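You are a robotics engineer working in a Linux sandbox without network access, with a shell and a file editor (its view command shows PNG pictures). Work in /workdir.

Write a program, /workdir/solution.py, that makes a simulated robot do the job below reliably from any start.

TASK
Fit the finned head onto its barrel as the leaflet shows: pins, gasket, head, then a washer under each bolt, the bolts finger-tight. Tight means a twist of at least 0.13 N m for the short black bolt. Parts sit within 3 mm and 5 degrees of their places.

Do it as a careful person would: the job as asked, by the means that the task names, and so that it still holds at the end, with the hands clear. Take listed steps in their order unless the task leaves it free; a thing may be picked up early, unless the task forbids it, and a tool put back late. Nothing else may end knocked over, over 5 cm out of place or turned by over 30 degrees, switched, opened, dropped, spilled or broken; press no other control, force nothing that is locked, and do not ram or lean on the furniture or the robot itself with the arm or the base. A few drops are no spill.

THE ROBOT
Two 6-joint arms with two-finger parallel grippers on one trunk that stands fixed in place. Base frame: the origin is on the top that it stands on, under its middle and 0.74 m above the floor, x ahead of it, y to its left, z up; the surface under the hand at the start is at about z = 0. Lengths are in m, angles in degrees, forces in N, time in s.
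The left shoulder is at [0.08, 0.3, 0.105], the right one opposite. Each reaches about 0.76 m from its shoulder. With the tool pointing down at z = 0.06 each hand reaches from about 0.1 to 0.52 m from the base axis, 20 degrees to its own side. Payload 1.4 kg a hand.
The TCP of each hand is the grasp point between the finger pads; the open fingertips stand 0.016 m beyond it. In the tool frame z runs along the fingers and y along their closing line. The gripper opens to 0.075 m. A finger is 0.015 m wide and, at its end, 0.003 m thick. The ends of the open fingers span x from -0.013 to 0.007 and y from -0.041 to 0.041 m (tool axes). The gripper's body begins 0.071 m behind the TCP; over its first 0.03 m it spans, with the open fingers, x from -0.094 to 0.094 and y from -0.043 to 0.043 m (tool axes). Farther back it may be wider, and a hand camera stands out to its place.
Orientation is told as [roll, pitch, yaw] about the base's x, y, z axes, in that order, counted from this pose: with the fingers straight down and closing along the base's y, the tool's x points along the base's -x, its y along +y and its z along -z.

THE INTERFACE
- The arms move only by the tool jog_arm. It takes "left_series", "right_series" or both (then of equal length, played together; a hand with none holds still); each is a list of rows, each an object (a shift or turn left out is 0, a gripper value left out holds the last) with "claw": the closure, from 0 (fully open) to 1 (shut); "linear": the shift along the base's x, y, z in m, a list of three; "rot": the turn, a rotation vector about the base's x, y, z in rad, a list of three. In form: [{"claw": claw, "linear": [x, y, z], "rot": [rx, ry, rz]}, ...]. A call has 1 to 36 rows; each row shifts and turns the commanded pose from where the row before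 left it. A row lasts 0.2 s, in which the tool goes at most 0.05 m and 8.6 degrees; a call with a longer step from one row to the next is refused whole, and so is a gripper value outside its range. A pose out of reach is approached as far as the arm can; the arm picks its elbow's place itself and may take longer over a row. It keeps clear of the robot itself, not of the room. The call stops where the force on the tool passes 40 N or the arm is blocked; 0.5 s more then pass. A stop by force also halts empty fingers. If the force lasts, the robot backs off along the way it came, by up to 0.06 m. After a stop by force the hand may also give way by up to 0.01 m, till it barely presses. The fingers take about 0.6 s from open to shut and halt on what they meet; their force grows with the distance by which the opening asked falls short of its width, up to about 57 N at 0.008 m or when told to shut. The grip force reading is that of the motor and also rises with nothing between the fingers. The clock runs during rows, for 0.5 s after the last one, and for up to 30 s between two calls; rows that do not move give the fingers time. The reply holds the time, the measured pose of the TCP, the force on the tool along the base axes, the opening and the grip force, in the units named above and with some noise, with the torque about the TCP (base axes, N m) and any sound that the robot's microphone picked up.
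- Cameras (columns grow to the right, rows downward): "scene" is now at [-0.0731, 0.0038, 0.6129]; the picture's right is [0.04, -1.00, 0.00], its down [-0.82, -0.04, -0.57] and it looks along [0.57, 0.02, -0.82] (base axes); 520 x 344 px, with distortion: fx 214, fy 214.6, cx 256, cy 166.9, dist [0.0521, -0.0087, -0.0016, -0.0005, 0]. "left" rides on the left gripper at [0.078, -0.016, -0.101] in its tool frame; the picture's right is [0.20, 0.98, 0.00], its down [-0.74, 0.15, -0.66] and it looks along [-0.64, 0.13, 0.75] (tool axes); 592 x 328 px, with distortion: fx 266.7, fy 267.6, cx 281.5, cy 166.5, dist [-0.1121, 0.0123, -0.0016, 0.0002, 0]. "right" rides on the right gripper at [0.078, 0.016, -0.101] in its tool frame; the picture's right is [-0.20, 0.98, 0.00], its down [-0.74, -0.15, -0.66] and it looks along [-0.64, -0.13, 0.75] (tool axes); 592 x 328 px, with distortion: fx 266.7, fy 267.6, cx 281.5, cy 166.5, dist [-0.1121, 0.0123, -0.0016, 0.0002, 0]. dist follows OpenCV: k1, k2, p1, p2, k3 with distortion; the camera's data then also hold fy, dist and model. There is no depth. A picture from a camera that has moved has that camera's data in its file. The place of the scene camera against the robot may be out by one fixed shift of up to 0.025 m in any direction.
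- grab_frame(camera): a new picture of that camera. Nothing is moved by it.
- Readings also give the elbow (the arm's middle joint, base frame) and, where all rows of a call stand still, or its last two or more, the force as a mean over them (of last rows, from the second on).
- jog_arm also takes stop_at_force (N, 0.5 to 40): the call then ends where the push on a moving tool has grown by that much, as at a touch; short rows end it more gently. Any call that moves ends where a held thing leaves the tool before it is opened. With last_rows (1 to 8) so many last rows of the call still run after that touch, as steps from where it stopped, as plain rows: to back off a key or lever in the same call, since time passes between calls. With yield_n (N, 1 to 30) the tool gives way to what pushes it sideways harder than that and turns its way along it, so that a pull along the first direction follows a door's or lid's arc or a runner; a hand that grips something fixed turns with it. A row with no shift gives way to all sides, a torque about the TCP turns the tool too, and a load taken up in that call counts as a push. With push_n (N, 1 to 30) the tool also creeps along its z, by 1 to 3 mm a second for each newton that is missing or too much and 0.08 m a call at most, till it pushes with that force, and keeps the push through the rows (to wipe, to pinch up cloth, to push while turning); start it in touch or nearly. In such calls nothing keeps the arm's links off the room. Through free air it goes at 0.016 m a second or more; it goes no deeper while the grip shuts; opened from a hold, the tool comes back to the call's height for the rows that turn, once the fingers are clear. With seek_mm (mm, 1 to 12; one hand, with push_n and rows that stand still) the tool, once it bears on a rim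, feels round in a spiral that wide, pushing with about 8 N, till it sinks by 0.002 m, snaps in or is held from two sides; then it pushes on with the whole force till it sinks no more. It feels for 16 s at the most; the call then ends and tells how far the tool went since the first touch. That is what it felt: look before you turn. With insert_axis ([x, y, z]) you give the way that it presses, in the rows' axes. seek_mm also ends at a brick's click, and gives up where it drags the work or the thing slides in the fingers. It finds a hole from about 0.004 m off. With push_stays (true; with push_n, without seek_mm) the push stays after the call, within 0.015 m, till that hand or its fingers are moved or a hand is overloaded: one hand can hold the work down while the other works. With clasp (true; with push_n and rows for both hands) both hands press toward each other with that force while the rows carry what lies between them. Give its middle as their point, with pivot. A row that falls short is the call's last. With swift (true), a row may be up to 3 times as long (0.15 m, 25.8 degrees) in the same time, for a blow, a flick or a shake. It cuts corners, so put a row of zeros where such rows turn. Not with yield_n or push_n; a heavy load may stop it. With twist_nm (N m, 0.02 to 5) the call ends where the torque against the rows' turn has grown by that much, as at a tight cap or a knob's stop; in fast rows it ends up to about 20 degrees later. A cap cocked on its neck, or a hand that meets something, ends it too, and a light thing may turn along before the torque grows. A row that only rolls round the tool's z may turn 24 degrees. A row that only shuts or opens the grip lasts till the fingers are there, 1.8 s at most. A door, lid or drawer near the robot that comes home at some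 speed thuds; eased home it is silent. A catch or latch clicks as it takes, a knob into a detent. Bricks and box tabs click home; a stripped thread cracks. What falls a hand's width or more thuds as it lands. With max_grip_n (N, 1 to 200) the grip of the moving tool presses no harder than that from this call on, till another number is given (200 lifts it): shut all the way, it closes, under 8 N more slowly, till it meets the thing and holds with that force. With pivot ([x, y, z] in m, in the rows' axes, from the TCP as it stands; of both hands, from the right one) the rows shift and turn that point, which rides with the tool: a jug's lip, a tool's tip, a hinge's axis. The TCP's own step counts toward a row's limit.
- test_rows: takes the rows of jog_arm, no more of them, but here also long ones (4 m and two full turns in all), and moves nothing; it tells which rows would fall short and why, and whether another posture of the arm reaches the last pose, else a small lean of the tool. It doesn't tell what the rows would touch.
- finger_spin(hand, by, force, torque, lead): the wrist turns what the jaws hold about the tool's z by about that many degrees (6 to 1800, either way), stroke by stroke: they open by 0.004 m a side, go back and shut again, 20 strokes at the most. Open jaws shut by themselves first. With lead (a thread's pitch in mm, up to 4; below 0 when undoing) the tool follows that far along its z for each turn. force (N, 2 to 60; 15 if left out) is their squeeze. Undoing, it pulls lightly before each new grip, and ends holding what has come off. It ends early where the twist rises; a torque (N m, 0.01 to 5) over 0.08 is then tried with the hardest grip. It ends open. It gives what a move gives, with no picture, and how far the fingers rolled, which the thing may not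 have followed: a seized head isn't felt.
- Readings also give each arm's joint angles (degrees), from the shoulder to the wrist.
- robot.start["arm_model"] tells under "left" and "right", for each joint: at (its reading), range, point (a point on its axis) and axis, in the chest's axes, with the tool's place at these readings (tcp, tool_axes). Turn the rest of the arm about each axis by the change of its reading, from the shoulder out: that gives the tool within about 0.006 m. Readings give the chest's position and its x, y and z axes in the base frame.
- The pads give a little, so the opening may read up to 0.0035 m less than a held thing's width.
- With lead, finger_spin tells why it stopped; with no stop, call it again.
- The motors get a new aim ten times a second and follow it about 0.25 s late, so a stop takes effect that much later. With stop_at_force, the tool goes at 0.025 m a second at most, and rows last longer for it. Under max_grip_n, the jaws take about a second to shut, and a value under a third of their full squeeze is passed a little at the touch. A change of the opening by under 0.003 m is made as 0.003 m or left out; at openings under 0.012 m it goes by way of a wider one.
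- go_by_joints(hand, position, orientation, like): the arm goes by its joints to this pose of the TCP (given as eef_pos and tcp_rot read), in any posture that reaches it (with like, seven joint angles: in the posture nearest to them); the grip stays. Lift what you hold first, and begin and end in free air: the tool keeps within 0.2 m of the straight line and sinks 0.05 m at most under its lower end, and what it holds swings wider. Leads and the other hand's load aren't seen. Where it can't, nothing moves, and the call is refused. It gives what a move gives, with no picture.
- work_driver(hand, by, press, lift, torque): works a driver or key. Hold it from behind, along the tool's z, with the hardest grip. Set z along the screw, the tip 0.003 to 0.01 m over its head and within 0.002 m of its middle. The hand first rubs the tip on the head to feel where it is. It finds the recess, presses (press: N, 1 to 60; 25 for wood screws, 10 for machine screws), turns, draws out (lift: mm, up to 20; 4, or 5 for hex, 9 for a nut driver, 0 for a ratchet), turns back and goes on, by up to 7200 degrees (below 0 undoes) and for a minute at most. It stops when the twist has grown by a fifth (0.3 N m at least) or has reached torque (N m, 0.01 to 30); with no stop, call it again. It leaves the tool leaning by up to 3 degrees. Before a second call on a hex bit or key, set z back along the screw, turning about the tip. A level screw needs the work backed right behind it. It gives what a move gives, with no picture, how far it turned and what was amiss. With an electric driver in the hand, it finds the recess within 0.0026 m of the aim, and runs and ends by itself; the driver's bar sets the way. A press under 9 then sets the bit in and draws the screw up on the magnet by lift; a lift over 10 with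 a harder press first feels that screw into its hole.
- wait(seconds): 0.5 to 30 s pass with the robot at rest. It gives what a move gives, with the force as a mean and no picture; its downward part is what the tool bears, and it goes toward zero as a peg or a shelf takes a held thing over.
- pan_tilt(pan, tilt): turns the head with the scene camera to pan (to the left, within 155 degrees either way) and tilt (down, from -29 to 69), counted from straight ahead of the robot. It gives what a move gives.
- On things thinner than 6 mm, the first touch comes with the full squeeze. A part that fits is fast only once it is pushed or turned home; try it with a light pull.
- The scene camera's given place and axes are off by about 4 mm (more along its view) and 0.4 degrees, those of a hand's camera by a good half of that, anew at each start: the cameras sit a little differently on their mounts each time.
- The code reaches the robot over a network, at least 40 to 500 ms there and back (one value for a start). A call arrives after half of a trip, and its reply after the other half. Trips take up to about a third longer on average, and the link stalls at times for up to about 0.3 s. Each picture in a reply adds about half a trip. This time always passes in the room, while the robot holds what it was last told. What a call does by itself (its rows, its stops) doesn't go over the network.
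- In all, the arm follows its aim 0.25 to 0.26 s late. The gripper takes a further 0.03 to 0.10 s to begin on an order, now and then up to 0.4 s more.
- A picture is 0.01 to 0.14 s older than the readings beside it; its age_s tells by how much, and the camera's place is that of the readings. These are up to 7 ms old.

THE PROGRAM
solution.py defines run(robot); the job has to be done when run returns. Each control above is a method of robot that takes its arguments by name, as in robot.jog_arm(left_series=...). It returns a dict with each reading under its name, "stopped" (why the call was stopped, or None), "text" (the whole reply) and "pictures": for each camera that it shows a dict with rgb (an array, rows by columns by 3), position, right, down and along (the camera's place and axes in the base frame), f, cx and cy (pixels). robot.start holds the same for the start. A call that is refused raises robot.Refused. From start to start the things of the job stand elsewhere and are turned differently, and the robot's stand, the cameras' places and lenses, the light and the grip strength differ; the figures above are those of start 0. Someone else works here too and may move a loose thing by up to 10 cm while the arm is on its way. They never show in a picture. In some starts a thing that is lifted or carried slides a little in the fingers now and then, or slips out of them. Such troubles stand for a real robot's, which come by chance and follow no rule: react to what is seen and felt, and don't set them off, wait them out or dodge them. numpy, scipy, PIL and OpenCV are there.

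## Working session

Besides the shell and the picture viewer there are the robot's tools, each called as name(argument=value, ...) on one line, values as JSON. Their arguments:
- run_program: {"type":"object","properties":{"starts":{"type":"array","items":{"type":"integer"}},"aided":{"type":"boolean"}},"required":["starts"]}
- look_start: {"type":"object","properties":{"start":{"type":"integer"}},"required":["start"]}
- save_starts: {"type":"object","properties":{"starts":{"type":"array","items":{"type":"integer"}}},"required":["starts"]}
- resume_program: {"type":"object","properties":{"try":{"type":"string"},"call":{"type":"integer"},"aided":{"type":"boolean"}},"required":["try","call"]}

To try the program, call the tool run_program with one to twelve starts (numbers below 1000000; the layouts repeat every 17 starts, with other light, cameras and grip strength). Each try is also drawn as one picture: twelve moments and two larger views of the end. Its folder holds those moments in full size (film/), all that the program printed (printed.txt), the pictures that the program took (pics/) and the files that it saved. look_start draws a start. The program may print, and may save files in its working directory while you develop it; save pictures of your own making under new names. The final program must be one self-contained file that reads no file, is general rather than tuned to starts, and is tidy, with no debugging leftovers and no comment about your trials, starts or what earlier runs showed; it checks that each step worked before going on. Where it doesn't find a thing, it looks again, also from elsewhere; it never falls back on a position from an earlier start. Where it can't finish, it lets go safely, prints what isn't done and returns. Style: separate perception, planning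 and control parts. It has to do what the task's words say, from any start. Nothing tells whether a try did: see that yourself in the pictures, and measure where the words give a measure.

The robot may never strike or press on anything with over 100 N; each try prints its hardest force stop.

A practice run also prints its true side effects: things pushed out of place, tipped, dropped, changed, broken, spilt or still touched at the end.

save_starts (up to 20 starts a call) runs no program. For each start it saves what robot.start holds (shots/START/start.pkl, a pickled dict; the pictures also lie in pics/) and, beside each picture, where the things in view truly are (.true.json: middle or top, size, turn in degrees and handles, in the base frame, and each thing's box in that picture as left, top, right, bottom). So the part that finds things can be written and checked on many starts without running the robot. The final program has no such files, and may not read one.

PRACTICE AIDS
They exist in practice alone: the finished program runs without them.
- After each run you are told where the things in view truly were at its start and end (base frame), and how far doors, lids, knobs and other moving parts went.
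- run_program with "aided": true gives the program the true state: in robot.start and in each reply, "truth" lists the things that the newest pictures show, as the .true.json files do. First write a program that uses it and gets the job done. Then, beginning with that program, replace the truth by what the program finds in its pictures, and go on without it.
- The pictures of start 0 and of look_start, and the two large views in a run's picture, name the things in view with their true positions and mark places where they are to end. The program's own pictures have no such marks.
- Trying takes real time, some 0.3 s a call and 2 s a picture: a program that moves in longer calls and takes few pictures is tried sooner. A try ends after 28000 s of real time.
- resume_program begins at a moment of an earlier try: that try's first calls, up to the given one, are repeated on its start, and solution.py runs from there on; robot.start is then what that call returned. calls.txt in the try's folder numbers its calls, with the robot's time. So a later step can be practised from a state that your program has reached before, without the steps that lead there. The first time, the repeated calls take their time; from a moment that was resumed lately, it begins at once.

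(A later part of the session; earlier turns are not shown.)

```bash
cd /workdir/dev; ls; cat order.txt; wc -l m/*.py; cat m/a_geom.py m/c_kin.py
```

```text
base0.py
build.sh
e1.py
e2.py
e3.py
e4.py
e5.py
f1.py
f2.py
f3.py
f4.py
fake.py
fing.pkl
fitkin.py
fitmodel.py
fm2.py
fr1.py
fr2.py
fr3.py
g1.py
g2.py
g3.py
g4.py
g5.py
g6.py
g7.py
g8.py
g9.py
harness.py
kin.py
l2.py
l3.py
l4.py
l5.py
l6.py
l7.py
l8.py
l9.py
lay.py
lib.py
m
mont.py
order.txt
prep.py
sv_20.pkl
sv_21.pkl
sv_24.pkl
sv_25.pkl
sv_27.pkl
sv_29.pkl
sv_30.pkl
sv_32.pkl
sv_33.pkl
t1.py
v1.py
vis0.py
x1.py
x10.py
x2.py
x3.py
x4.py
x5.py
x6.py
x7.py
x8.py
x9.py
xlib.py
a_geom c_kin d_vision b_parts e_find e_small e_calib f_plan g_arm h_work
  110 m/a_geom.py
  209 m/b_parts.py
  125 m/c_kin.py
  253 m/d_vision.py
  117 m/e_calib.py
   79 m/e_find.py
  158 m/e_small.py
  146 m/f_plan.py
  201 m/g_arm.py
  161 m/h_work.py
 1559 total
"""Fits the finned head onto its barrel: pins, gasket, head, washers, bolts.

Lengths are in metres and angles in degrees. Poses are 4 x 4 matrices.
"""
import copy
import itertools

import cv2
import numpy as np
from numpy.linalg import inv, norm
from scipy import ndimage
from scipy.spatial import ConvexHull
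from scipy.spatial.transform import Rotation

MM = 0.001
DEG = np.pi / 180
X, Y, Z = np.eye(3)


class Trouble(Exception):
    """A step did not work out."""


# ---------------------------------------------------------------- geometry

def frame(rot=None, pos=(0, 0, 0)):
    pose = np.eye(4)
    if rot is not None:
        pose[:3, :3] = rot
    pose[:3, 3] = pos
    return pose


def shift(x=0.0, y=0.0, z=0.0):
    return frame(None, (x, y, z))


def turn(axis, angle):
    """Rotation about the x, y or z axis (0, 1, 2)."""
    i, j = (axis + 1) % 3, (axis + 2) % 3
    pose = np.eye(4)
    pose[i, i] = pose[j, j] = np.cos(angle * DEG)
    pose[j, i] = np.sin(angle * DEG)
    pose[i, j] = -pose[j, i]
    return pose


def upright(x, y, z, yaw=0.0):
    return shift(x, y, z) @ turn(2, yaw)


def yaw_of(pose):
    return np.arctan2(pose[1, 0], pose[0, 0]) / DEG


def wrap(angle, period=360.0):
    return (angle + period / 2) % period - period / 2


def unit(v):
    return v / np.maximum(norm(v, axis=-1, keepdims=True), 1e-12)


def angle_between(a, b):
    return np.arccos(np.clip(unit(a) @ unit(b), -1, 1)) / DEG


def place(pose, points):
    return np.asarray(points) @ pose[:3, :3].T + pose[:3, 3]


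def box_corners(xs, ys, zs):
    return np.array(list(itertools.product(xs, ys, zs)), float)


def twist(v):
    """Pose from a shift and a rotation vector."""
    return frame(cv2.Rodrigues(np.array(v[3:], float))[0], v[:3])


def untwist(pose):
    return np.r_[pose[:3, 3], Rotation.from_matrix(pose[:3, :3]).as_rotvec()]


def adjoint(pose):
    rot = pose[:3, :3]
    out = np.zeros((6, 6))
    out[:3, :3] = out[3:, 3:] = rot
    out[:3, 3:] = np.cross(pose[:3, 3], rot.T).T
    return out


def gap(start, goal):
    """Shift and rotation vector, in base axes, that lead from one pose to another."""
    return np.r_[goal[:3, 3] - start[:3, 3],
                 Rotation.from_matrix(goal[:3, :3] @ start[:3, :3].T).as_rotvec()]


def turned_about(pose, point, rotvec):
    return shift(*point) @ twist(np.r_[0, 0, 0, rotvec]) @ shift(*-np.asarray(point)) @ pose


def aligning(a, b):
    """Rotation vector of the shortest turn from direction a to direction b."""
    return unit(np.cross(a, b)) * angle_between(a, b) * DEG


def spread(mm, deg):
    """Six standard deviations from three in millimetres and three in degrees."""
    return np.r_[np.broadcast_to(mm, 3) * MM, np.broadcast_to(deg, 3) * DEG]


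# ---------------------------------------------------------------- kinematics

FINGERS_DOWN = turn(1, 180)
LOWER = np.array([-148, -88, 2, -88, 2, -118.0])
UPPER = np.array([173, 118, 175, 88, 178, 118.0])
UPPER_ARM, FOREARM, WRIST = (0, 0, 0.264), (-0.06, 0, 0.245), (0, 0, -0.0743)
HAND = (-0.044, 0, -0.1658)

# How the true arm differs from its readings: link, axis of the twist, mean, deviation.
# Link 6 is the mount of the hand's camera.
FLAWS = [(0, 0, 8, 14), (0, 1, 0, 5), (0, 2, -1.5, 3), (0, 3, 0, 0.2), (0, 4, -1.05, 0.4),
         (0, 5, 0, 1.0), (1, 4, 0.2, 0.5), (1, 5, -0.1, 0.4), (2, 2, 0, 0.5), (2, 3, 0.1, 0.2),
         (2, 4, 0.9, 1.2), (3, 4, 0, 1.8), (4, 3, 0, 1.5), (4, 4, 1.2, 2.0), (5, 4, 0, 0.15),
         (5, 5, 0, 2.3), (6, 0, 0, 1.8), (6, 1, 0, 1.5), (6, 2, 0, 3), (6, 3, 0, 0.15),
         (6, 4, 0, 0.15), (6, 5, 0, 0.15)]
FLAW_LINK, FLAW_AXIS = np.array(FLAWS)[:, :2].astype(int).T
FLAW_MEAN, FLAW_SPREAD = np.array(FLAWS)[:, 2:].T * np.where(FLAW_AXIS < 3, MM, DEG)
BACKLASH = np.array([0.13, 0, 0, 0.03, 0.03, 0.05])


def tool_pose(point, heading, tilt):
    """Hand at a point, its fingers tilted from straight down towards a heading."""
    return upright(*point, heading) @ turn(1, -tilt) @ FINGERS_DOWN


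class Kinematics:
    """One arm: where its joint readings say that the hand is, and where it truly is."""

    def __init__(self, side):
        self.sign = s = 1 if side == "left" else -1
        self.base = np.array([0.06, 0.3 * s, 0.0])
        axes = [[0.203 * s, -0.7384, -0.6431], [0.9792, 0.153 * s, 0.1333 * s], [0, -0.6568, 0.7541]]
        self.nominal_mount = frame(Rotation.from_matrix(axes).as_matrix(), (0.0781, -0.0162 * s, -0.1002))
        self.set_flaws(FLAW_MEAN)

    def set_flaws(self, flaws):
        self.flaws = flaws.copy()
        twists = np.zeros((7, 6))
        twists[FLAW_LINK, FLAW_AXIS] = flaws
        self.bends = [twist(v) for v in twists]
        self.mount = self.nominal_mount @ self.bends[6]

    def links(self, q, bends=(np.eye(4),) * 6):
        """Frames at the six joints, and last the hand's."""
        s = self.sign
        steps = (turn(2, -s * q[0]) @ shift(0.02, 0, 0.105), turn(1, q[1]) @ shift(*UPPER_ARM),
                 turn(1, q[2]) @ shift(*FOREARM), turn(1, q[3] - 180) @ shift(*WRIST),
                 turn(0, s * (q[4] - 90)), turn(2, s * q[5]) @ shift(*HAND) @ FINGERS_DOWN)
        pose, frames = shift(*self.base), []
        for bend, step in zip(bends, steps):
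            frames.append(pose @ bend)
            pose = frames[-1] @ step
        return frames + [pose]

    def nominal(self, q):
        return self.links(q)[-1]

    def axes(self, frames):
        s = self.sign
        return np.array([f[:3, k] * w for f, k, w in zip(frames, (2, 1, 1, 1, 0, 2), (-s, 1, 1, 1, s, s))])

    def slopes(self, q, at=(0, 0, 0)):
        """Shift of a point on the hand, and the hand's turn, for one degree at each joint."""
        frames = self.links(q)
        axes, origins = self.axes(frames), np.array([f[:3, 3] for f in frames[:6]])
        return np.c_[np.cross(axes, place(frames[-1], at) - origins), axes].T * DEG

    def levers(self, frames, point):
        """Lever of a weight at this point about each joint."""
        axes, reach = self.axes(frames), point - np.array([f[:3, 3] for f in frames[:6]])
        return reach[:, 0] * axes[:, 1] - reach[:, 1] * axes[:, 0]

    def torques(self, q):
        """What the arm's own weight asks of each joint, in N m."""
        frames = self.links(q)
        joints = [f[:3, 3] for f in frames]
        weights = (((joints[1] + joints[2]) / 2, 11.8, 1), ((joints[2] + joints[3]) / 2, 9.8, 2),
                   (joints[4], 4.4, 3), (place(frames[-1], (-0.03, 0, -0.11)), 9.3, 5))
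        return sum(weight * self.levers(frames, point) * (np.arange(6) <= last) for point, weight, last in weights)

    def sag(self, q):
        """How far the hand's weight turns each joint beyond its reading."""
        frames = self.links(q)
        lever = self.levers(frames, place(frames[-1], (-0.04, 0, -0.12)))
        return (np.array([0, 0.65, 0, 0.6, 0, 0]) * lever + np.array([0, 0, 0, 0.18, 0.2, 0]) * np.tanh(lever / 0.01)
                - np.array([0, 0, 0, 0, 0.13, 0]) * np.sin(2 * q * DEG))

    def true_links(self, q):
        return self.links(q + self.sag(q), self.bends)

    def true(self, q):
        return self.true_links(q)[-1]

    def solve_nominal(self, pose):
        s = self.sign
        rot = (pose @ FINGERS_DOWN)[:3, :3]
        wrist = pose[:3, 3] - rot @ HAND - self.base - 0.105 * Z
        azimuth = np.arctan2(wrist[1], wrist[0]) / DEG
        local = turn(2, -azimuth)[:3, :3] @ rot
        roll = -np.arcsin(np.clip(local[1, 2], -1, 1)) / DEG
        pitch = np.arctan2(local[0, 2], local[2, 2])
        spin = np.arctan2(local[1, 0], local[1, 1]) / DEG
        r = np.hypot(wrist[0], wrist[1]) - 0.02 - WRIST[2] * np.sin(pitch)
        z = wrist[2] - WRIST[2] * np.cos(pitch)
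        a, b = norm(UPPER_ARM), norm(FOREARM)
        cosine = (r * r + z * z - a * a - b * b) / (2 * a * b)
        if abs(cosine) > 0.97:
            return None
        bend = np.arccos(cosine)
        q2 = (np.arctan2(r, z) - np.arctan2(b * np.sin(bend), a + b * cosine)) / DEG
        q3 = (bend + np.arctan2(-FOREARM[0], FOREARM[2])) / DEG
        return np.array([-s * azimuth, q2, q3, pitch / DEG + 180 - q2 - q3, 90 + s * roll, s * spin])

    def solve(self, pose, margin=2.5, rounds=3):
        """Joint readings at which the hand truly has this pose, or None."""
        q = self.solve_nominal(pose)
        for _ in range(rounds):
            if q is None or (q < LOWER - 15).any() or (q > UPPER + 15).any():
                return None
            q = self.solve_nominal(self.nominal(q) @ inv(self.true(q)) @ pose)
        if q is None or (q < LOWER + margin).any() or (q > UPPER - margin).any():
            return None
        return q
```

```bash
cd /workdir/dev; cat m/d_vision.py m/b_parts.py
```

```text
# ---------------------------------------------------------------- perception: pictures and edges

class Picture:
    """A camera's picture. Its pose is the camera's in the frame that things are sought in."""

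    def __init__(self, data):
        self.rgb = np.ascontiguousarray(data["rgb"])
        self.smooth = cv2.GaussianBlur(self.rgb.astype(np.float32), (0, 0), 0.7)
        self.lens = np.array([[data["f"], 0, data["cx"]], [0, data["fy"], data["cy"]], [0, 0, 1]])
        self.dist = np.array(data["dist"], float)
        axes = np.array([data["right"], data["down"], data["along"]]).T
        self.pose = frame(Rotation.from_matrix(axes).as_matrix(), data["position"])
        self.height, self.width = self.rgb.shape[:2]
        self.hidden = np.zeros((self.height, self.width), bool)

    def project(self, local):
        """Pixels of points given in the camera's frame."""
        depth = np.maximum(local[..., 2], 0.5 * np.hypot(local[..., 0], local[..., 1]) + 1e-6)
        x, y = local[..., 0] / depth, local[..., 1] / depth
        k1, k2, p1, p2, k3 = self.dist
        r = x * x + y * y
        gain = 1 + r * (k1 + r * (k2 + r * k3))
        u = x * gain + 2 * p1 * x * y + p2 * (r + 2 * x * x)
        v = y * gain + p1 * (r + 2 * y * y) + 2 * p2 * x * y
        return np.stack([u * self.lens[0, 0] + self.lens[0, 2], v * self.lens[1, 1] + self.lens[1, 2]], -1)

    def pixels(self, points):
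        return self.project(place(inv(self.pose), points))

    def local_rays(self, pixels):
        flat = cv2.undistortPointsIter(np.asarray(pixels, float).reshape(-1, 1, 2), self.lens, self.dist,
                                       None, None, (cv2.TERM_CRITERIA_COUNT, 30, 0)).reshape(-1, 2)
        return unit(np.c_[flat, np.ones(len(flat))])

    def on_level(self, pixels, z):
        """Where the rays of these pixels meet a level plane."""
        rays = self.local_rays(pixels) @ self.pose[:3, :3].T
        return self.pose[:3, 3] + rays * ((z - self.pose[2, 3]) / np.minimum(rays[:, 2:], -1e-3))

    def shows(self, pixels):
        u, v = np.moveaxis(np.rint(pixels).astype(int), -1, 0)
        inside = (u > 2) & (u < self.width - 3) & (v > 2) & (v < self.height - 3)
        return inside & ~self.hidden[np.clip(v, 0, self.height - 1), np.clip(u, 0, self.width - 1)]

    def sample(self, pixels, image=None):
        u, v = np.moveaxis(np.asarray(pixels, np.float32), -1, 0)
        return cv2.remap(self.smooth if image is None else image, np.atleast_2d(u), np.atleast_2d(v),
                         cv2.INTER_CUBIC, borderMode=cv2.BORDER_REPLICATE)

    def cover(self, hulls, grow=3):
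        """Mask of the convex bodies given by their corners."""
        mask = np.zeros(self.hidden.shape, np.uint8)
        for corners in hulls:
            cv2.fillConvexPoly(mask, cv2.convexHull(np.rint(self.pixels(corners)).astype(np.int32)), 1)
        return cv2.dilate(mask, np.ones((2 * grow + 1,) * 2, np.uint8)) > 0


# An outline is an array of edge samples: place, direction, and whether the side to the left of
# that direction is darker (-1), brighter (1) or either (0).

def arc(x, y, z, radius, count, shade=0, start=0.0, sweep=360.0):
    a = (start + (np.arange(count) + 0.5) * sweep / count) * DEG
    zero = np.zeros(count)
    return np.c_[x + radius * np.cos(a), y + radius * np.sin(a), zero + z, -np.sin(a), np.cos(a), zero, zero + shade]


def segment(a, b, count, shade=0):
    a, b = np.array(a, float), np.array(b, float)
    steps = (np.arange(count) + 1) / (count + 1)
    return np.c_[a + np.outer(steps, b - a), np.tile(unit(b - a), (count, 1)), np.full(count, shade)]


def rounded_box(half_x, half_y, radius, z, shade=0):
    parts = []
    for k in range(4):
        a, b = (half_x, half_y) if k % 2 == 0 else (half_y, half_x)
        side = np.vstack([segment((a, radius - b, z), (a, b - radius, z), 26, shade),
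                          arc(a - radius, b - radius, z, radius, 6, shade, 0, 90)])
        parts.append(carried(turn(2, 90 * k), side))
    return np.vstack(parts)


def flanks(x, y, low, high, radius, eye, count, shade=0):
    """The two sides of an upright cylinder as seen from a point; the shade is that of its inside."""
    toward = unit(np.array([eye[0] - x, eye[1] - y, 0]))
    across = np.cross(Z, toward) * radius
    foot, top = np.array([x, y, low]), np.array([x, y, high])
    near = toward * radius ** 2 / max(np.hypot(eye[0] - x, eye[1] - y), radius)
    return np.vstack([segment(foot + across + near, top + across + near, count, shade),
                      segment(top - across + near, foot - across + near, count, shade)])


def unhidden(outline, eye, cylinders):
    """The samples that no upright cylinder (x, y, low, high, radius) hides from a point."""
    points, rays = outline[:, :3], eye - outline[:, :3]
    keep = np.ones(len(outline), bool)
    rise = np.where(np.abs(rays[:, 2]) < 1e-9, 1e-9, rays[:, 2])
    for x, y, low, high, radius in cylinders:
        span = np.sort([(low + 2e-4 - points[:, 2]) / rise, (high - 2e-4 - points[:, 2]) / rise], axis=0).clip(0, 1)
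        offset = points[:, :2] - (x, y)
        share = (-(offset * rays[:, :2]).sum(1) / ((rays[:, :2] ** 2).sum(1) + 1e-12)).clip(*span)
        keep &= (span[1] <= span[0]) | (norm(offset + share[:, None] * rays[:, :2], axis=1) > radius - 2e-4)
    return outline[keep]


def box_edges(x, y, low, high, half_x, half_y, eye, count, shade=0):
    """The top edges of a box, and the bottom edges of the sides that face a point."""
    corners = np.array([(x + half_x, y - half_y, 0), (x + half_x, y + half_y, 0),
                        (x - half_x, y + half_y, 0), (x - half_x, y - half_y, 0)])
    edges = []
    for a, b in zip(corners, np.roll(corners, -1, 0)):
        n = int(count * norm(b - a) / (4 * (half_x + half_y))) + 1
        faces = np.cross(b - a, Z) @ unit(eye - a) > 0.15 * norm(b - a)
        edges.append(segment(a + Z * high, b + Z * high, n, 0 if faces else shade))
        if faces:
            edges.append(segment(a + Z * (low + 0.0008), b + Z * (low + 0.0008), n, -1))
    return np.vstack(edges)


def carried(pose, outline):
    return np.c_[place(pose, outline[:, :3]), outline[:, 3:6] @ pose[:3, :3].T, outline[:, 6]]


def edge_pixels(picture, local, outline):
    """Pixels and normals of an outline that has the given pose in the camera's frame."""
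    pixels = picture.project(place(local, outline[:, :3]))
    along = unit(picture.project(place(local, outline[:, :3] + 1e-4 * outline[:, 3:6])) - pixels)
    return pixels, np.c_[along[:, 1], -along[:, 0]]


def nearest_edges(picture, local, outline, reach):
    """For each sample the edge nearest to it in the picture: pixel, normal and weight."""
    pixels, normals = edge_pixels(picture, local, outline)
    steps = np.arange(-reach - 1, reach + 1.01, 0.5)
    profile = picture.sample(pixels[:, None] + steps[None, :, None] * normals[:, None])
    change = profile[:, 2:] - profile[:, :-2]
    strength = np.where(outline[:, 6:] * change.sum(2) < 0, 0, norm(change, axis=2) / 1.73)
    steps, middle = steps[2:-2], strength[:, 1:-1]
    peak = (middle >= strength[:, 2:]) & (middle >= strength[:, :-2])
    merit = np.where(peak, middle * np.exp(-0.5 * (steps / (0.7 * reach)) ** 2), 0)
    rows, best = np.arange(len(outline)), merit.argmax(1)
    a, b, c = (strength[rows, best + k] for k in range(3))
    offset = steps[best] + 0.25 * (a - c) / np.minimum(a - 2 * b + c, -1e-6)
    shown = picture.shows(pixels)
    weight = np.where(shown & (merit.max(1) > 2.5), np.minimum(b / 12, 1), 0)
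    return pixels + offset[:, None] * normals, normals, weight, shown


class Fit:
    """A pose fitted to edges, the share of the visible outline that agrees, and its sharpness."""

    def __init__(self, pose, score, shown, information):
        self.pose, self.score, self.shown, self.information = pose, score, shown, information


def track(pictures, pose, shape, leeway, reaches=(6, 5, 4, 3, 2, 2), centre=None):
    """Draws a shape onto the edges in the pictures, within a leeway about its own axes.

    A shape is a function that gives the outline seen from a point in the thing's own frame.
    """
    centre = pose if centre is None else centre
    firmness = np.diag(1 / leeway ** 2)
    for reach in reaches:
        found = []
        for picture in pictures:
            outline = shape(place(inv(pose), picture.pose[:3, 3]))
            found.append((picture, outline[:, :3], *nearest_edges(picture, inv(picture.pose) @ pose, outline, reach)))
        weight = np.concatenate([f[4] for f in found])
        for _ in range(2):
            misses, slopes = zip(*[edge_misses(f[0], pose, *f[1:4]) for f in found])
            misses, slopes = np.concatenate(misses), np.vstack(slopes)
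            weighted = slopes.T * (weight / (1 + (misses / (0.25 * reach)) ** 2))
            step = -np.linalg.solve(weighted @ slopes + firmness,
                                    weighted @ misses + firmness @ untwist(inv(centre) @ pose))
            pose = pose @ twist(step)
    shown = np.concatenate([f[5] for f in found])
    agree = (weight > 0) & (np.abs(misses + slopes @ step) < 0.8)
    return Fit(pose, agree.sum() / max(shown.sum(), 1), shown.mean(), weighted @ slopes)


def edge_misses(picture, pose, points, targets, normals):
    """Distances in pixels from the edges, and how they change with a twist of the pose."""
    local = inv(picture.pose) @ pose
    seen = place(local, points)
    pixels = picture.project(seen)
    pull = np.stack([((picture.project(seen + 1e-6 * axis) - pixels) * normals).sum(1) * 1e6
                     for axis in local[:3, :3].T], 1)
    return ((pixels - targets) * normals).sum(1), np.c_[pull, np.cross(points, pull)]


def edge_directions(picture):
    """Eight maps of how surely an edge of each direction passes near a pixel."""
    if not hasattr(picture, "directions"):
        image = cv2.GaussianBlur(picture.smooth, (0, 0), 0.7)
        gx, gy = cv2.Sobel(image, cv2.CV_32F, 1, 0) / 8, cv2.Sobel(image, cv2.CV_32F, 0, 1) / 8
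        a, b = (gx * gx - gy * gy).mean(2), (2 * gx * gy).mean(2)
        maps = [np.maximum((a * np.cos(k * np.pi / 4) + b * np.sin(k * np.pi / 4)) / (np.hypot(a, b) + 9), 0) ** 2
                for k in range(8)]
        picture.directions = np.array([cv2.GaussianBlur(cv2.dilate(m, np.ones((3, 3))), (0, 0), 1.2) for m in maps],
                                      np.float32)
    return np.where(picture.hidden, np.float32(0.3), picture.directions)


def search(picture, poses, shape, reach):
    """Slides each pose's outline over the picture; gives the best places, best first."""
    border, half = 60, reach // 2
    maps = np.pad(edge_directions(picture), ((0, 0),) + ((2 * half + border,) * 2,) * 2,
                  constant_values=0.3)[:, ::2, ::2]
    found = []
    for pose in poses:
        local = inv(picture.pose) @ pose
        outline = shape(inv(local)[:3, 3])
        pixels, normals = edge_pixels(picture, local, outline)
        bins = np.rint(np.arctan2(normals[:, 1], normals[:, 0]) / (np.pi / 8)).astype(int) % 8
        corners = np.rint((pixels + border) / 2).astype(int)
        inside = ((corners >= 0) & (corners < np.array(maps.shape[:0:-1]) - 2 * half - 1)).all(1)
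        votes = np.full((2 * half + 1,) * 2, 0.3 * (~inside).sum(), np.float32)
        for k, (j, i) in zip(bins[inside], corners[inside]):
            votes += maps[k, i:i + 2 * half + 1, j:j + 2 * half + 1]
        i, j = np.unravel_index(votes.argmax(), votes.shape)
        middle = pixels.mean(0)
        rays = picture.local_rays([middle, middle + 2 * np.array([j - half, i - half])])
        found.append((votes.max() / len(outline), picture.pose @ twist(np.r_[0, 0, 0, aligning(*rays)]) @ local))
    return [pose for _, pose in sorted(found, key=lambda f: -f[0])]


def locate(picture, poses, shape, reach=48, tries=4):
    """Finds a large part that lies near one of these poses, free in all six directions."""
    eye, guesses = picture.pose[:3, 3], []
    for pose, roll, scale in itertools.product(poses, (-4, 0, 4), (-0.08, 0, 0.08)):
        sight = pose[:3, 3] - eye
        guesses.append(shift(*sight * scale) @ turned_about(pose, eye, unit(sight) * roll * DEG))
    fits = [track([picture], pose, shape, spread(10, 3)) for pose in search(picture, guesses, shape, reach)[:tries]]
    return max(fits, key=lambda fit: fit.score * min(fit.shown, 0.6))


def locate_level(picture, poses, shape, reach, leeway, tries=4):
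    """Finds a large part that lies level, at the height of these poses and near one of them."""
    fits = []
    for pose in search(picture, poses, shape, reach)[:tries]:
        level = upright(*picture.on_level(picture.pixels(pose[:3, 3]), poses[0][2, 3])[0], yaw_of(pose))
        fits.append(track([picture], level, shape, leeway, (4, 3, 3, 2, 2)))
    return max(fits, key=lambda fit: fit.score * min(fit.shown, 0.8))


def register(picture, pose, shape, leeway, reaches=(5, 4, 3, 2, 2)):
    """Corrects a picture's pose so that it shows a shape where that is known to be."""
    fit = track([picture], pose, shape, leeway, reaches)
    if fit.score > 0.45:
        picture.pose = pose @ inv(fit.pose) @ picture.pose
    return fit.score > 0.45


# ---------------------------------------------------------------- perception: the parts

# The barrel's and the gasket's frames lie in their top faces, all others at the thing's bottom
# (a bolt's at its tip). The fronts point along -y.
BOARD_Z, DECK_Z, GASKET_Z = 0.008, 0.090, 0.024
GASKET_THICKNESS, BOSS_HEIGHT, WASHER_THICKNESS = 0.002, 0.032, 0.004
PIN_LENGTH, PIN_DEPTH, SHANK_LENGTH, FLANGE_TOP, BOLT_LENGTH = 0.024, 0.012, 0.045, 0.0463, 0.058
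BOLT_HOLES = np.array([(0.038, 0.034), (-0.038, 0.034), (-0.038, -0.034), (0.038, -0.034)])
PIN_HOLES = np.array([(0.043, -0.008), (-0.043, -0.008)])
LEAFLET_FOOT, LEAFLET_TOP = np.array([0.2105, -0.0925, 0.013]), np.array([0.2105, 0.054, 0.265])

# Boxes are (x, y, low, high, half x, half y), cylinders (x, y, low, high, radius).
BODIES = {
    "barrel": [(0, 0, -0.09, 0, 0.058, 0.054), (0, 0, -0.09, -0.076, 0.085, 0.072)],
    "gasket": [(0, 0, -0.002, 0, 0.056, 0.052), (0, -0.063, -0.002, 0, 0.014, 0.011)],
    "head": [(0, 0, 0, 0.031, 0.056, 0.052), (0, 0, 0, 0.0522, 0.014), (0, 0, 0, 0.0555, 0.0093)],
    "gasket board": [(0, 0, 0, 0.008, 0.105, 0.105), (0.07, -0.0025, 0.008, 0.0182, 0.014, 0.045),
                     (-0.0045, 0.01, 0.008, 0.022, 0.005, 0.06), (-0.0665, 0.01, 0.008, 0.022, 0.005, 0.06)],
    "bolt board": [(0, 0, 0, 0.008, 0.135, 0.105), (0, 0.075, 0.008, 0.038, 0.1, 0.014),
                   (0.0555, -0.021, 0.008, 0.016, 0.004, 0.06), (0.1055, -0.021, 0.008, 0.016, 0.004, 0.06)],
    "pin": [(0, 0, 0, PIN_LENGTH, 0.005)],
    "washer": [(0, 0, 0, WASHER_THICKNESS, 0.0115)],
    "bolt": [(0, 0, 0.0012, SHANK_LENGTH, 0.00473), (0, 0, SHANK_LENGTH, FLANGE_TOP, 0.01035),
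             (0, 0, FLANGE_TOP, BOLT_LENGTH, 0.0088)]}


def plate_outline(bolt_hole, pin_hole, bore, shade):
    return np.vstack([arc(x, y, 0, bolt_hole, 16, shade) for x, y in BOLT_HOLES]
                     + [arc(x, y, 0, pin_hole, 16, shade) for x, y in PIN_HOLES]
                     + [arc(0, 0, 0, bore, 40), rounded_box(0.056, 0.052, 0.012, 0)])


def head_top():
    fins = [segment((k * 0.0102 + s * 0.0015, -s * half, 0.03), (k * 0.0102 + s * 0.0015, s * half, 0.03), count, 1)
            for k in range(-5, 6) for s in (1, -1) for half, count in [(0.05, 10) if abs(k) < 3 else (0.018, 4)]]
    bosses = [arc(x, y, BOSS_HEIGHT, radius, count, shade) for x, y in BOLT_HOLES
              for radius, count, shade in ((0.0135, 26, 0), (0.0056, 16, -1))]
    return np.vstack(fins + bosses + [arc(0, 0, 0.0522, 0.014, 24), arc(0, 0, 0.0555, 0.0093, 20)])


DECK_OUTLINE = plate_outline(0.0052, 0.00506, 0.026, -1)
GASKET_OUTLINE = plate_outline(0.0056, 0.00525, 0.02675, 0)
HEAD_OUTLINE = head_top()


def head_outline(eye):
    return unhidden(HEAD_OUTLINE, eye, BODIES["head"][1:] + [(x, y, 0, BOSS_HEIGHT, 0.0135) for x, y in BOLT_HOLES])


def board_outline(name, eye):
    board, rack = BODIES[name][:2]
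    return np.vstack([box_edges(*board, eye, 120), box_edges(*rack, eye, 70, -1)])


def leaflet_outline(eye):
    corners = np.array([LEAFLET_FOOT, LEAFLET_TOP, LEAFLET_TOP * (-1, 1, 1), LEAFLET_FOOT * (-1, 1, 1)])
    return np.vstack([segment(a, b, 30, 1) for a, b in zip(corners, np.roll(corners, -1, 0))])


def pin_outline(eye):
    rings = [arc(0, 0, z, radius, 14) for z, radius in ((0, 0.0038), (0.0011, 0.005), (0.0229, 0.005), (0.024, 0.0038))]
    return unhidden(np.vstack(rings + [flanks(0, 0, 0.0011, 0.0229, 0.005, eye, 12)]), eye, [(0, 0, 0.0011, 0.0229, 0.005)])


def washer_outline(eye):
    top, bottom = (WASHER_THICKNESS, 0.0005) if eye[2] > 0 else (0, WASHER_THICKNESS - 0.0005)
    rings = [arc(0, 0, top, 0.0115, 30), arc(0, 0, top, 0.0052, 20), arc(0, 0, bottom, 0.0114, 30)]
    return unhidden(np.vstack(rings), eye, [(0, 0, *sorted((top, bottom)), 0.0114)])


def bolt_outline(eye):
    shank, flange, hexagon = BODIES["bolt"]
    edges = [flanks(*shank, eye, 20, -1), flanks(*flange, eye, 1, -1), arc(0, 0, shank[2], shank[4], 14),
             arc(0, 0, flange[2], flange[4], 24), arc(0, 0, flange[3], flange[4], 24), arc(0, 0, BOLT_LENGTH, hexagon[4], 14)]
    return unhidden(np.vstack(edges), eye, BODIES["bolt"])


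SHAPES = {"barrel": lambda eye: DECK_OUTLINE, "gasket": lambda eye: GASKET_OUTLINE, "head": head_outline,
          "gasket board": lambda eye: board_outline("gasket board", eye),
          "bolt board": lambda eye: board_outline("bolt board", eye), "leaflet": leaflet_outline,
          "pin": pin_outline, "washer": washer_outline, "bolt": bolt_outline}

# One finger, in the tool's frame with its pad at y = 0: its outline and its two convex pieces.
FINGER_EDGE = np.array([(-50.5, 2.16, -36.0), (-6.29, -0.46, 13.13), (5.32, 0.14, 15.27), (6.22, 2.62, 15.24),
                        (6.4, 7.43, -12.55), (6.51, 22.36, -48.46), (3.28, 26.32, -52.48)]) * MM
FINGER_HULLS = [np.array([(6.5, 0, 15.5), (6.5, 2.7, 15.5), (-6.5, 0, 13.5), (-6.5, 2.7, 13.5), (7, 7.5, -12),
                          (7, 0, -12), (-29, 0, -12), (-25, 7, -12)]) * MM,
                np.array([(7, 7.5, -12), (7, 0, -12), (-29, 0, -12), (-25, 7, -12), (7, 25, -54), (7, 26, -66),
                          (7, 0, -71), (-64, 0, -52), (-55, 24, -52), (-64, 0, -71), (-55, 24, -71)]) * MM]


def both_fingers(points, width):
    return [(points + Y * width / 2) * (1, side, 1) for side in (1, -1)]


def finger_outline(width):
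    return np.vstack([segment(a, b, count, shade) for corners, shade in zip(both_fingers(FINGER_EDGE, width), (1, -1))
                      for a, b, count in zip(corners, corners[1:], (16, 4, 2, 10, 16, 3))])


def hand_hulls(width):
    """The convex pieces of a hand that its own camera sees, in the tool's frame."""
    rail = np.array(list(itertools.product((-0.05, 0.008), np.linspace(-0.055, 0.055, 5), (-0.061, -0.075))))
    return [piece for hull in FINGER_HULLS for piece in both_fingers(hull, width)] + [rail]



class Block:
    """A solid: a box, or a cylinder about its z axis."""

    def __init__(self, pose, half, is_round=False):
        self.pose, self.inverse, self.half, self.is_round = pose, inv(pose), np.array(half, float), is_round

    @classmethod
    def on(cls, base, x, y, low, high, half_x, half_y=None):
        return cls(base @ shift(x, y, (low + high) / 2), (half_x, half_y or half_x, (high - low) / 2), half_y is None)

    @classmethod
    def rod(cls, a, b, radius):
        pose = twist(np.r_[(a + b) / 2, aligning(Z + 1e-9 * X, b - a)])
        return cls(pose, (radius, radius, norm(b - a) / 2 + 0.8 * radius), True)

    def corners(self):
        return place(self.pose, box_corners(*[(-h, h) for h in self.half]))

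    def distance(self, points):
        local = np.abs(place(self.inverse, points))
        if self.is_round:
            local[..., 0], local[..., 1] = np.hypot(local[..., 0], local[..., 1]), 0
        beyond = local - self.half
        return norm(np.maximum(beyond, 0), axis=-1) + np.minimum(beyond.max(-1), 0)

    def hides(self, eye, points):
        half = np.maximum(self.half - 0.0008, 0.0004)
        start = place(self.inverse, points)
        ray = place(self.inverse, eye) - start + 1e-12
        a, b = (-half - start) / ray, (half - start) / ray
        return np.maximum(np.minimum(a, b).max(-1), 0) < np.minimum(np.maximum(a, b).min(-1), 1)


def in_sight(eye, points, blocks):
    return ~np.any([np.zeros(np.shape(points)[:-1], bool)] + [block.hides(eye, points) for block in blocks], 0)


def view_of(lens, camera, points, blocks):
    """Which points a camera like that of a picture would show from a pose."""
    return lens.shows(lens.project(place(inv(camera), points))) & in_sight(camera[:3, 3], points, blocks)


class Thing:
    """Something on the table, with the parts that are fitted to it, whose poses count from its own."""

    def __init__(self, name, pose):
        self.name, self.pose, self.fitted = name, pose, []
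        self.first_pose, self.leeway = pose, np.array([0.03, 0.03, 0.0003, 0.2])
        self.front_evidence = 0.0

    def blocks(self, base=np.eye(4)):
        pose = base @ self.pose
        if self.name == "leaflet":
            rise = LEAFLET_TOP - LEAFLET_FOOT
            page = shift(0, *(LEAFLET_FOOT + rise / 2)[1:]) @ twist(np.r_[0, 0, 0, aligning(Z, rise)])
            return [Block(pose @ page @ shift(0, 0.04, -0.006), (LEAFLET_TOP[0] + 0.003, 0.043, norm(rise) / 2 + 0.009))]
        return ([Block.on(pose, *body) for body in BODIES[self.name]]
                + [block for part in self.fitted for block in part.blocks(pose)])

    def outline(self, eye):
        """The edges of the thing, or of the uppermost plate on it, that the small parts on it leave to be seen."""
        plates = [Thing(self.name, np.eye(4))] + [part for part in self.fitted if part.name in ("gasket", "head")]
        top = plates[-1]
        outline = carried(top.pose, SHAPES[top.name](place(inv(top.pose), eye)))
        return unhidden(outline, eye, [(*part.pose[:2, 3], low + part.pose[2, 3] - 0.001, high + part.pose[2, 3], radius)
                                       for part in self.fitted if part not in plates
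                                       for _, _, low, high, radius in BODIES[part.name]])


class Bench:
    """All that is known to be on the table."""

    def __init__(self):
        self.things = []

    def __getitem__(self, name):
        return self.all(name)[0]

    def all(self, *names):
        return [thing for thing in self.things if thing.name in names]

    def blocks(self, but=()):
        return [block for thing in self.things if thing not in but for block in thing.blocks()]

    def shape(self, thing):
        """A thing's shape without the edges that other things hide."""
        pose, others = thing.pose, self.blocks([thing])
        others = [block for block in others if block.distance(pose[:3, 3]) < 0.25]

        def outline(eye):
            edges = thing.outline(eye)
            shown = in_sight(place(pose, eye), place(pose, edges[:, :3]), others)
            return edges[shown] if shown.sum() > 8 else edges
        return outline

    def register(self, picture, things, leeway=spread(2, 0.5)):
        """Corrects a picture's pose by the things in it."""
        middle, eye = shift(*np.mean([thing.pose[:3, 3] for thing in things], 0)), picture.pose[:3, 3]
        edges = np.vstack([carried(inv(middle) @ t.pose, self.shape(t)(place(inv(t.pose), eye))) for t in things])
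        return register(picture, middle, lambda eye: edges, leeway)
```

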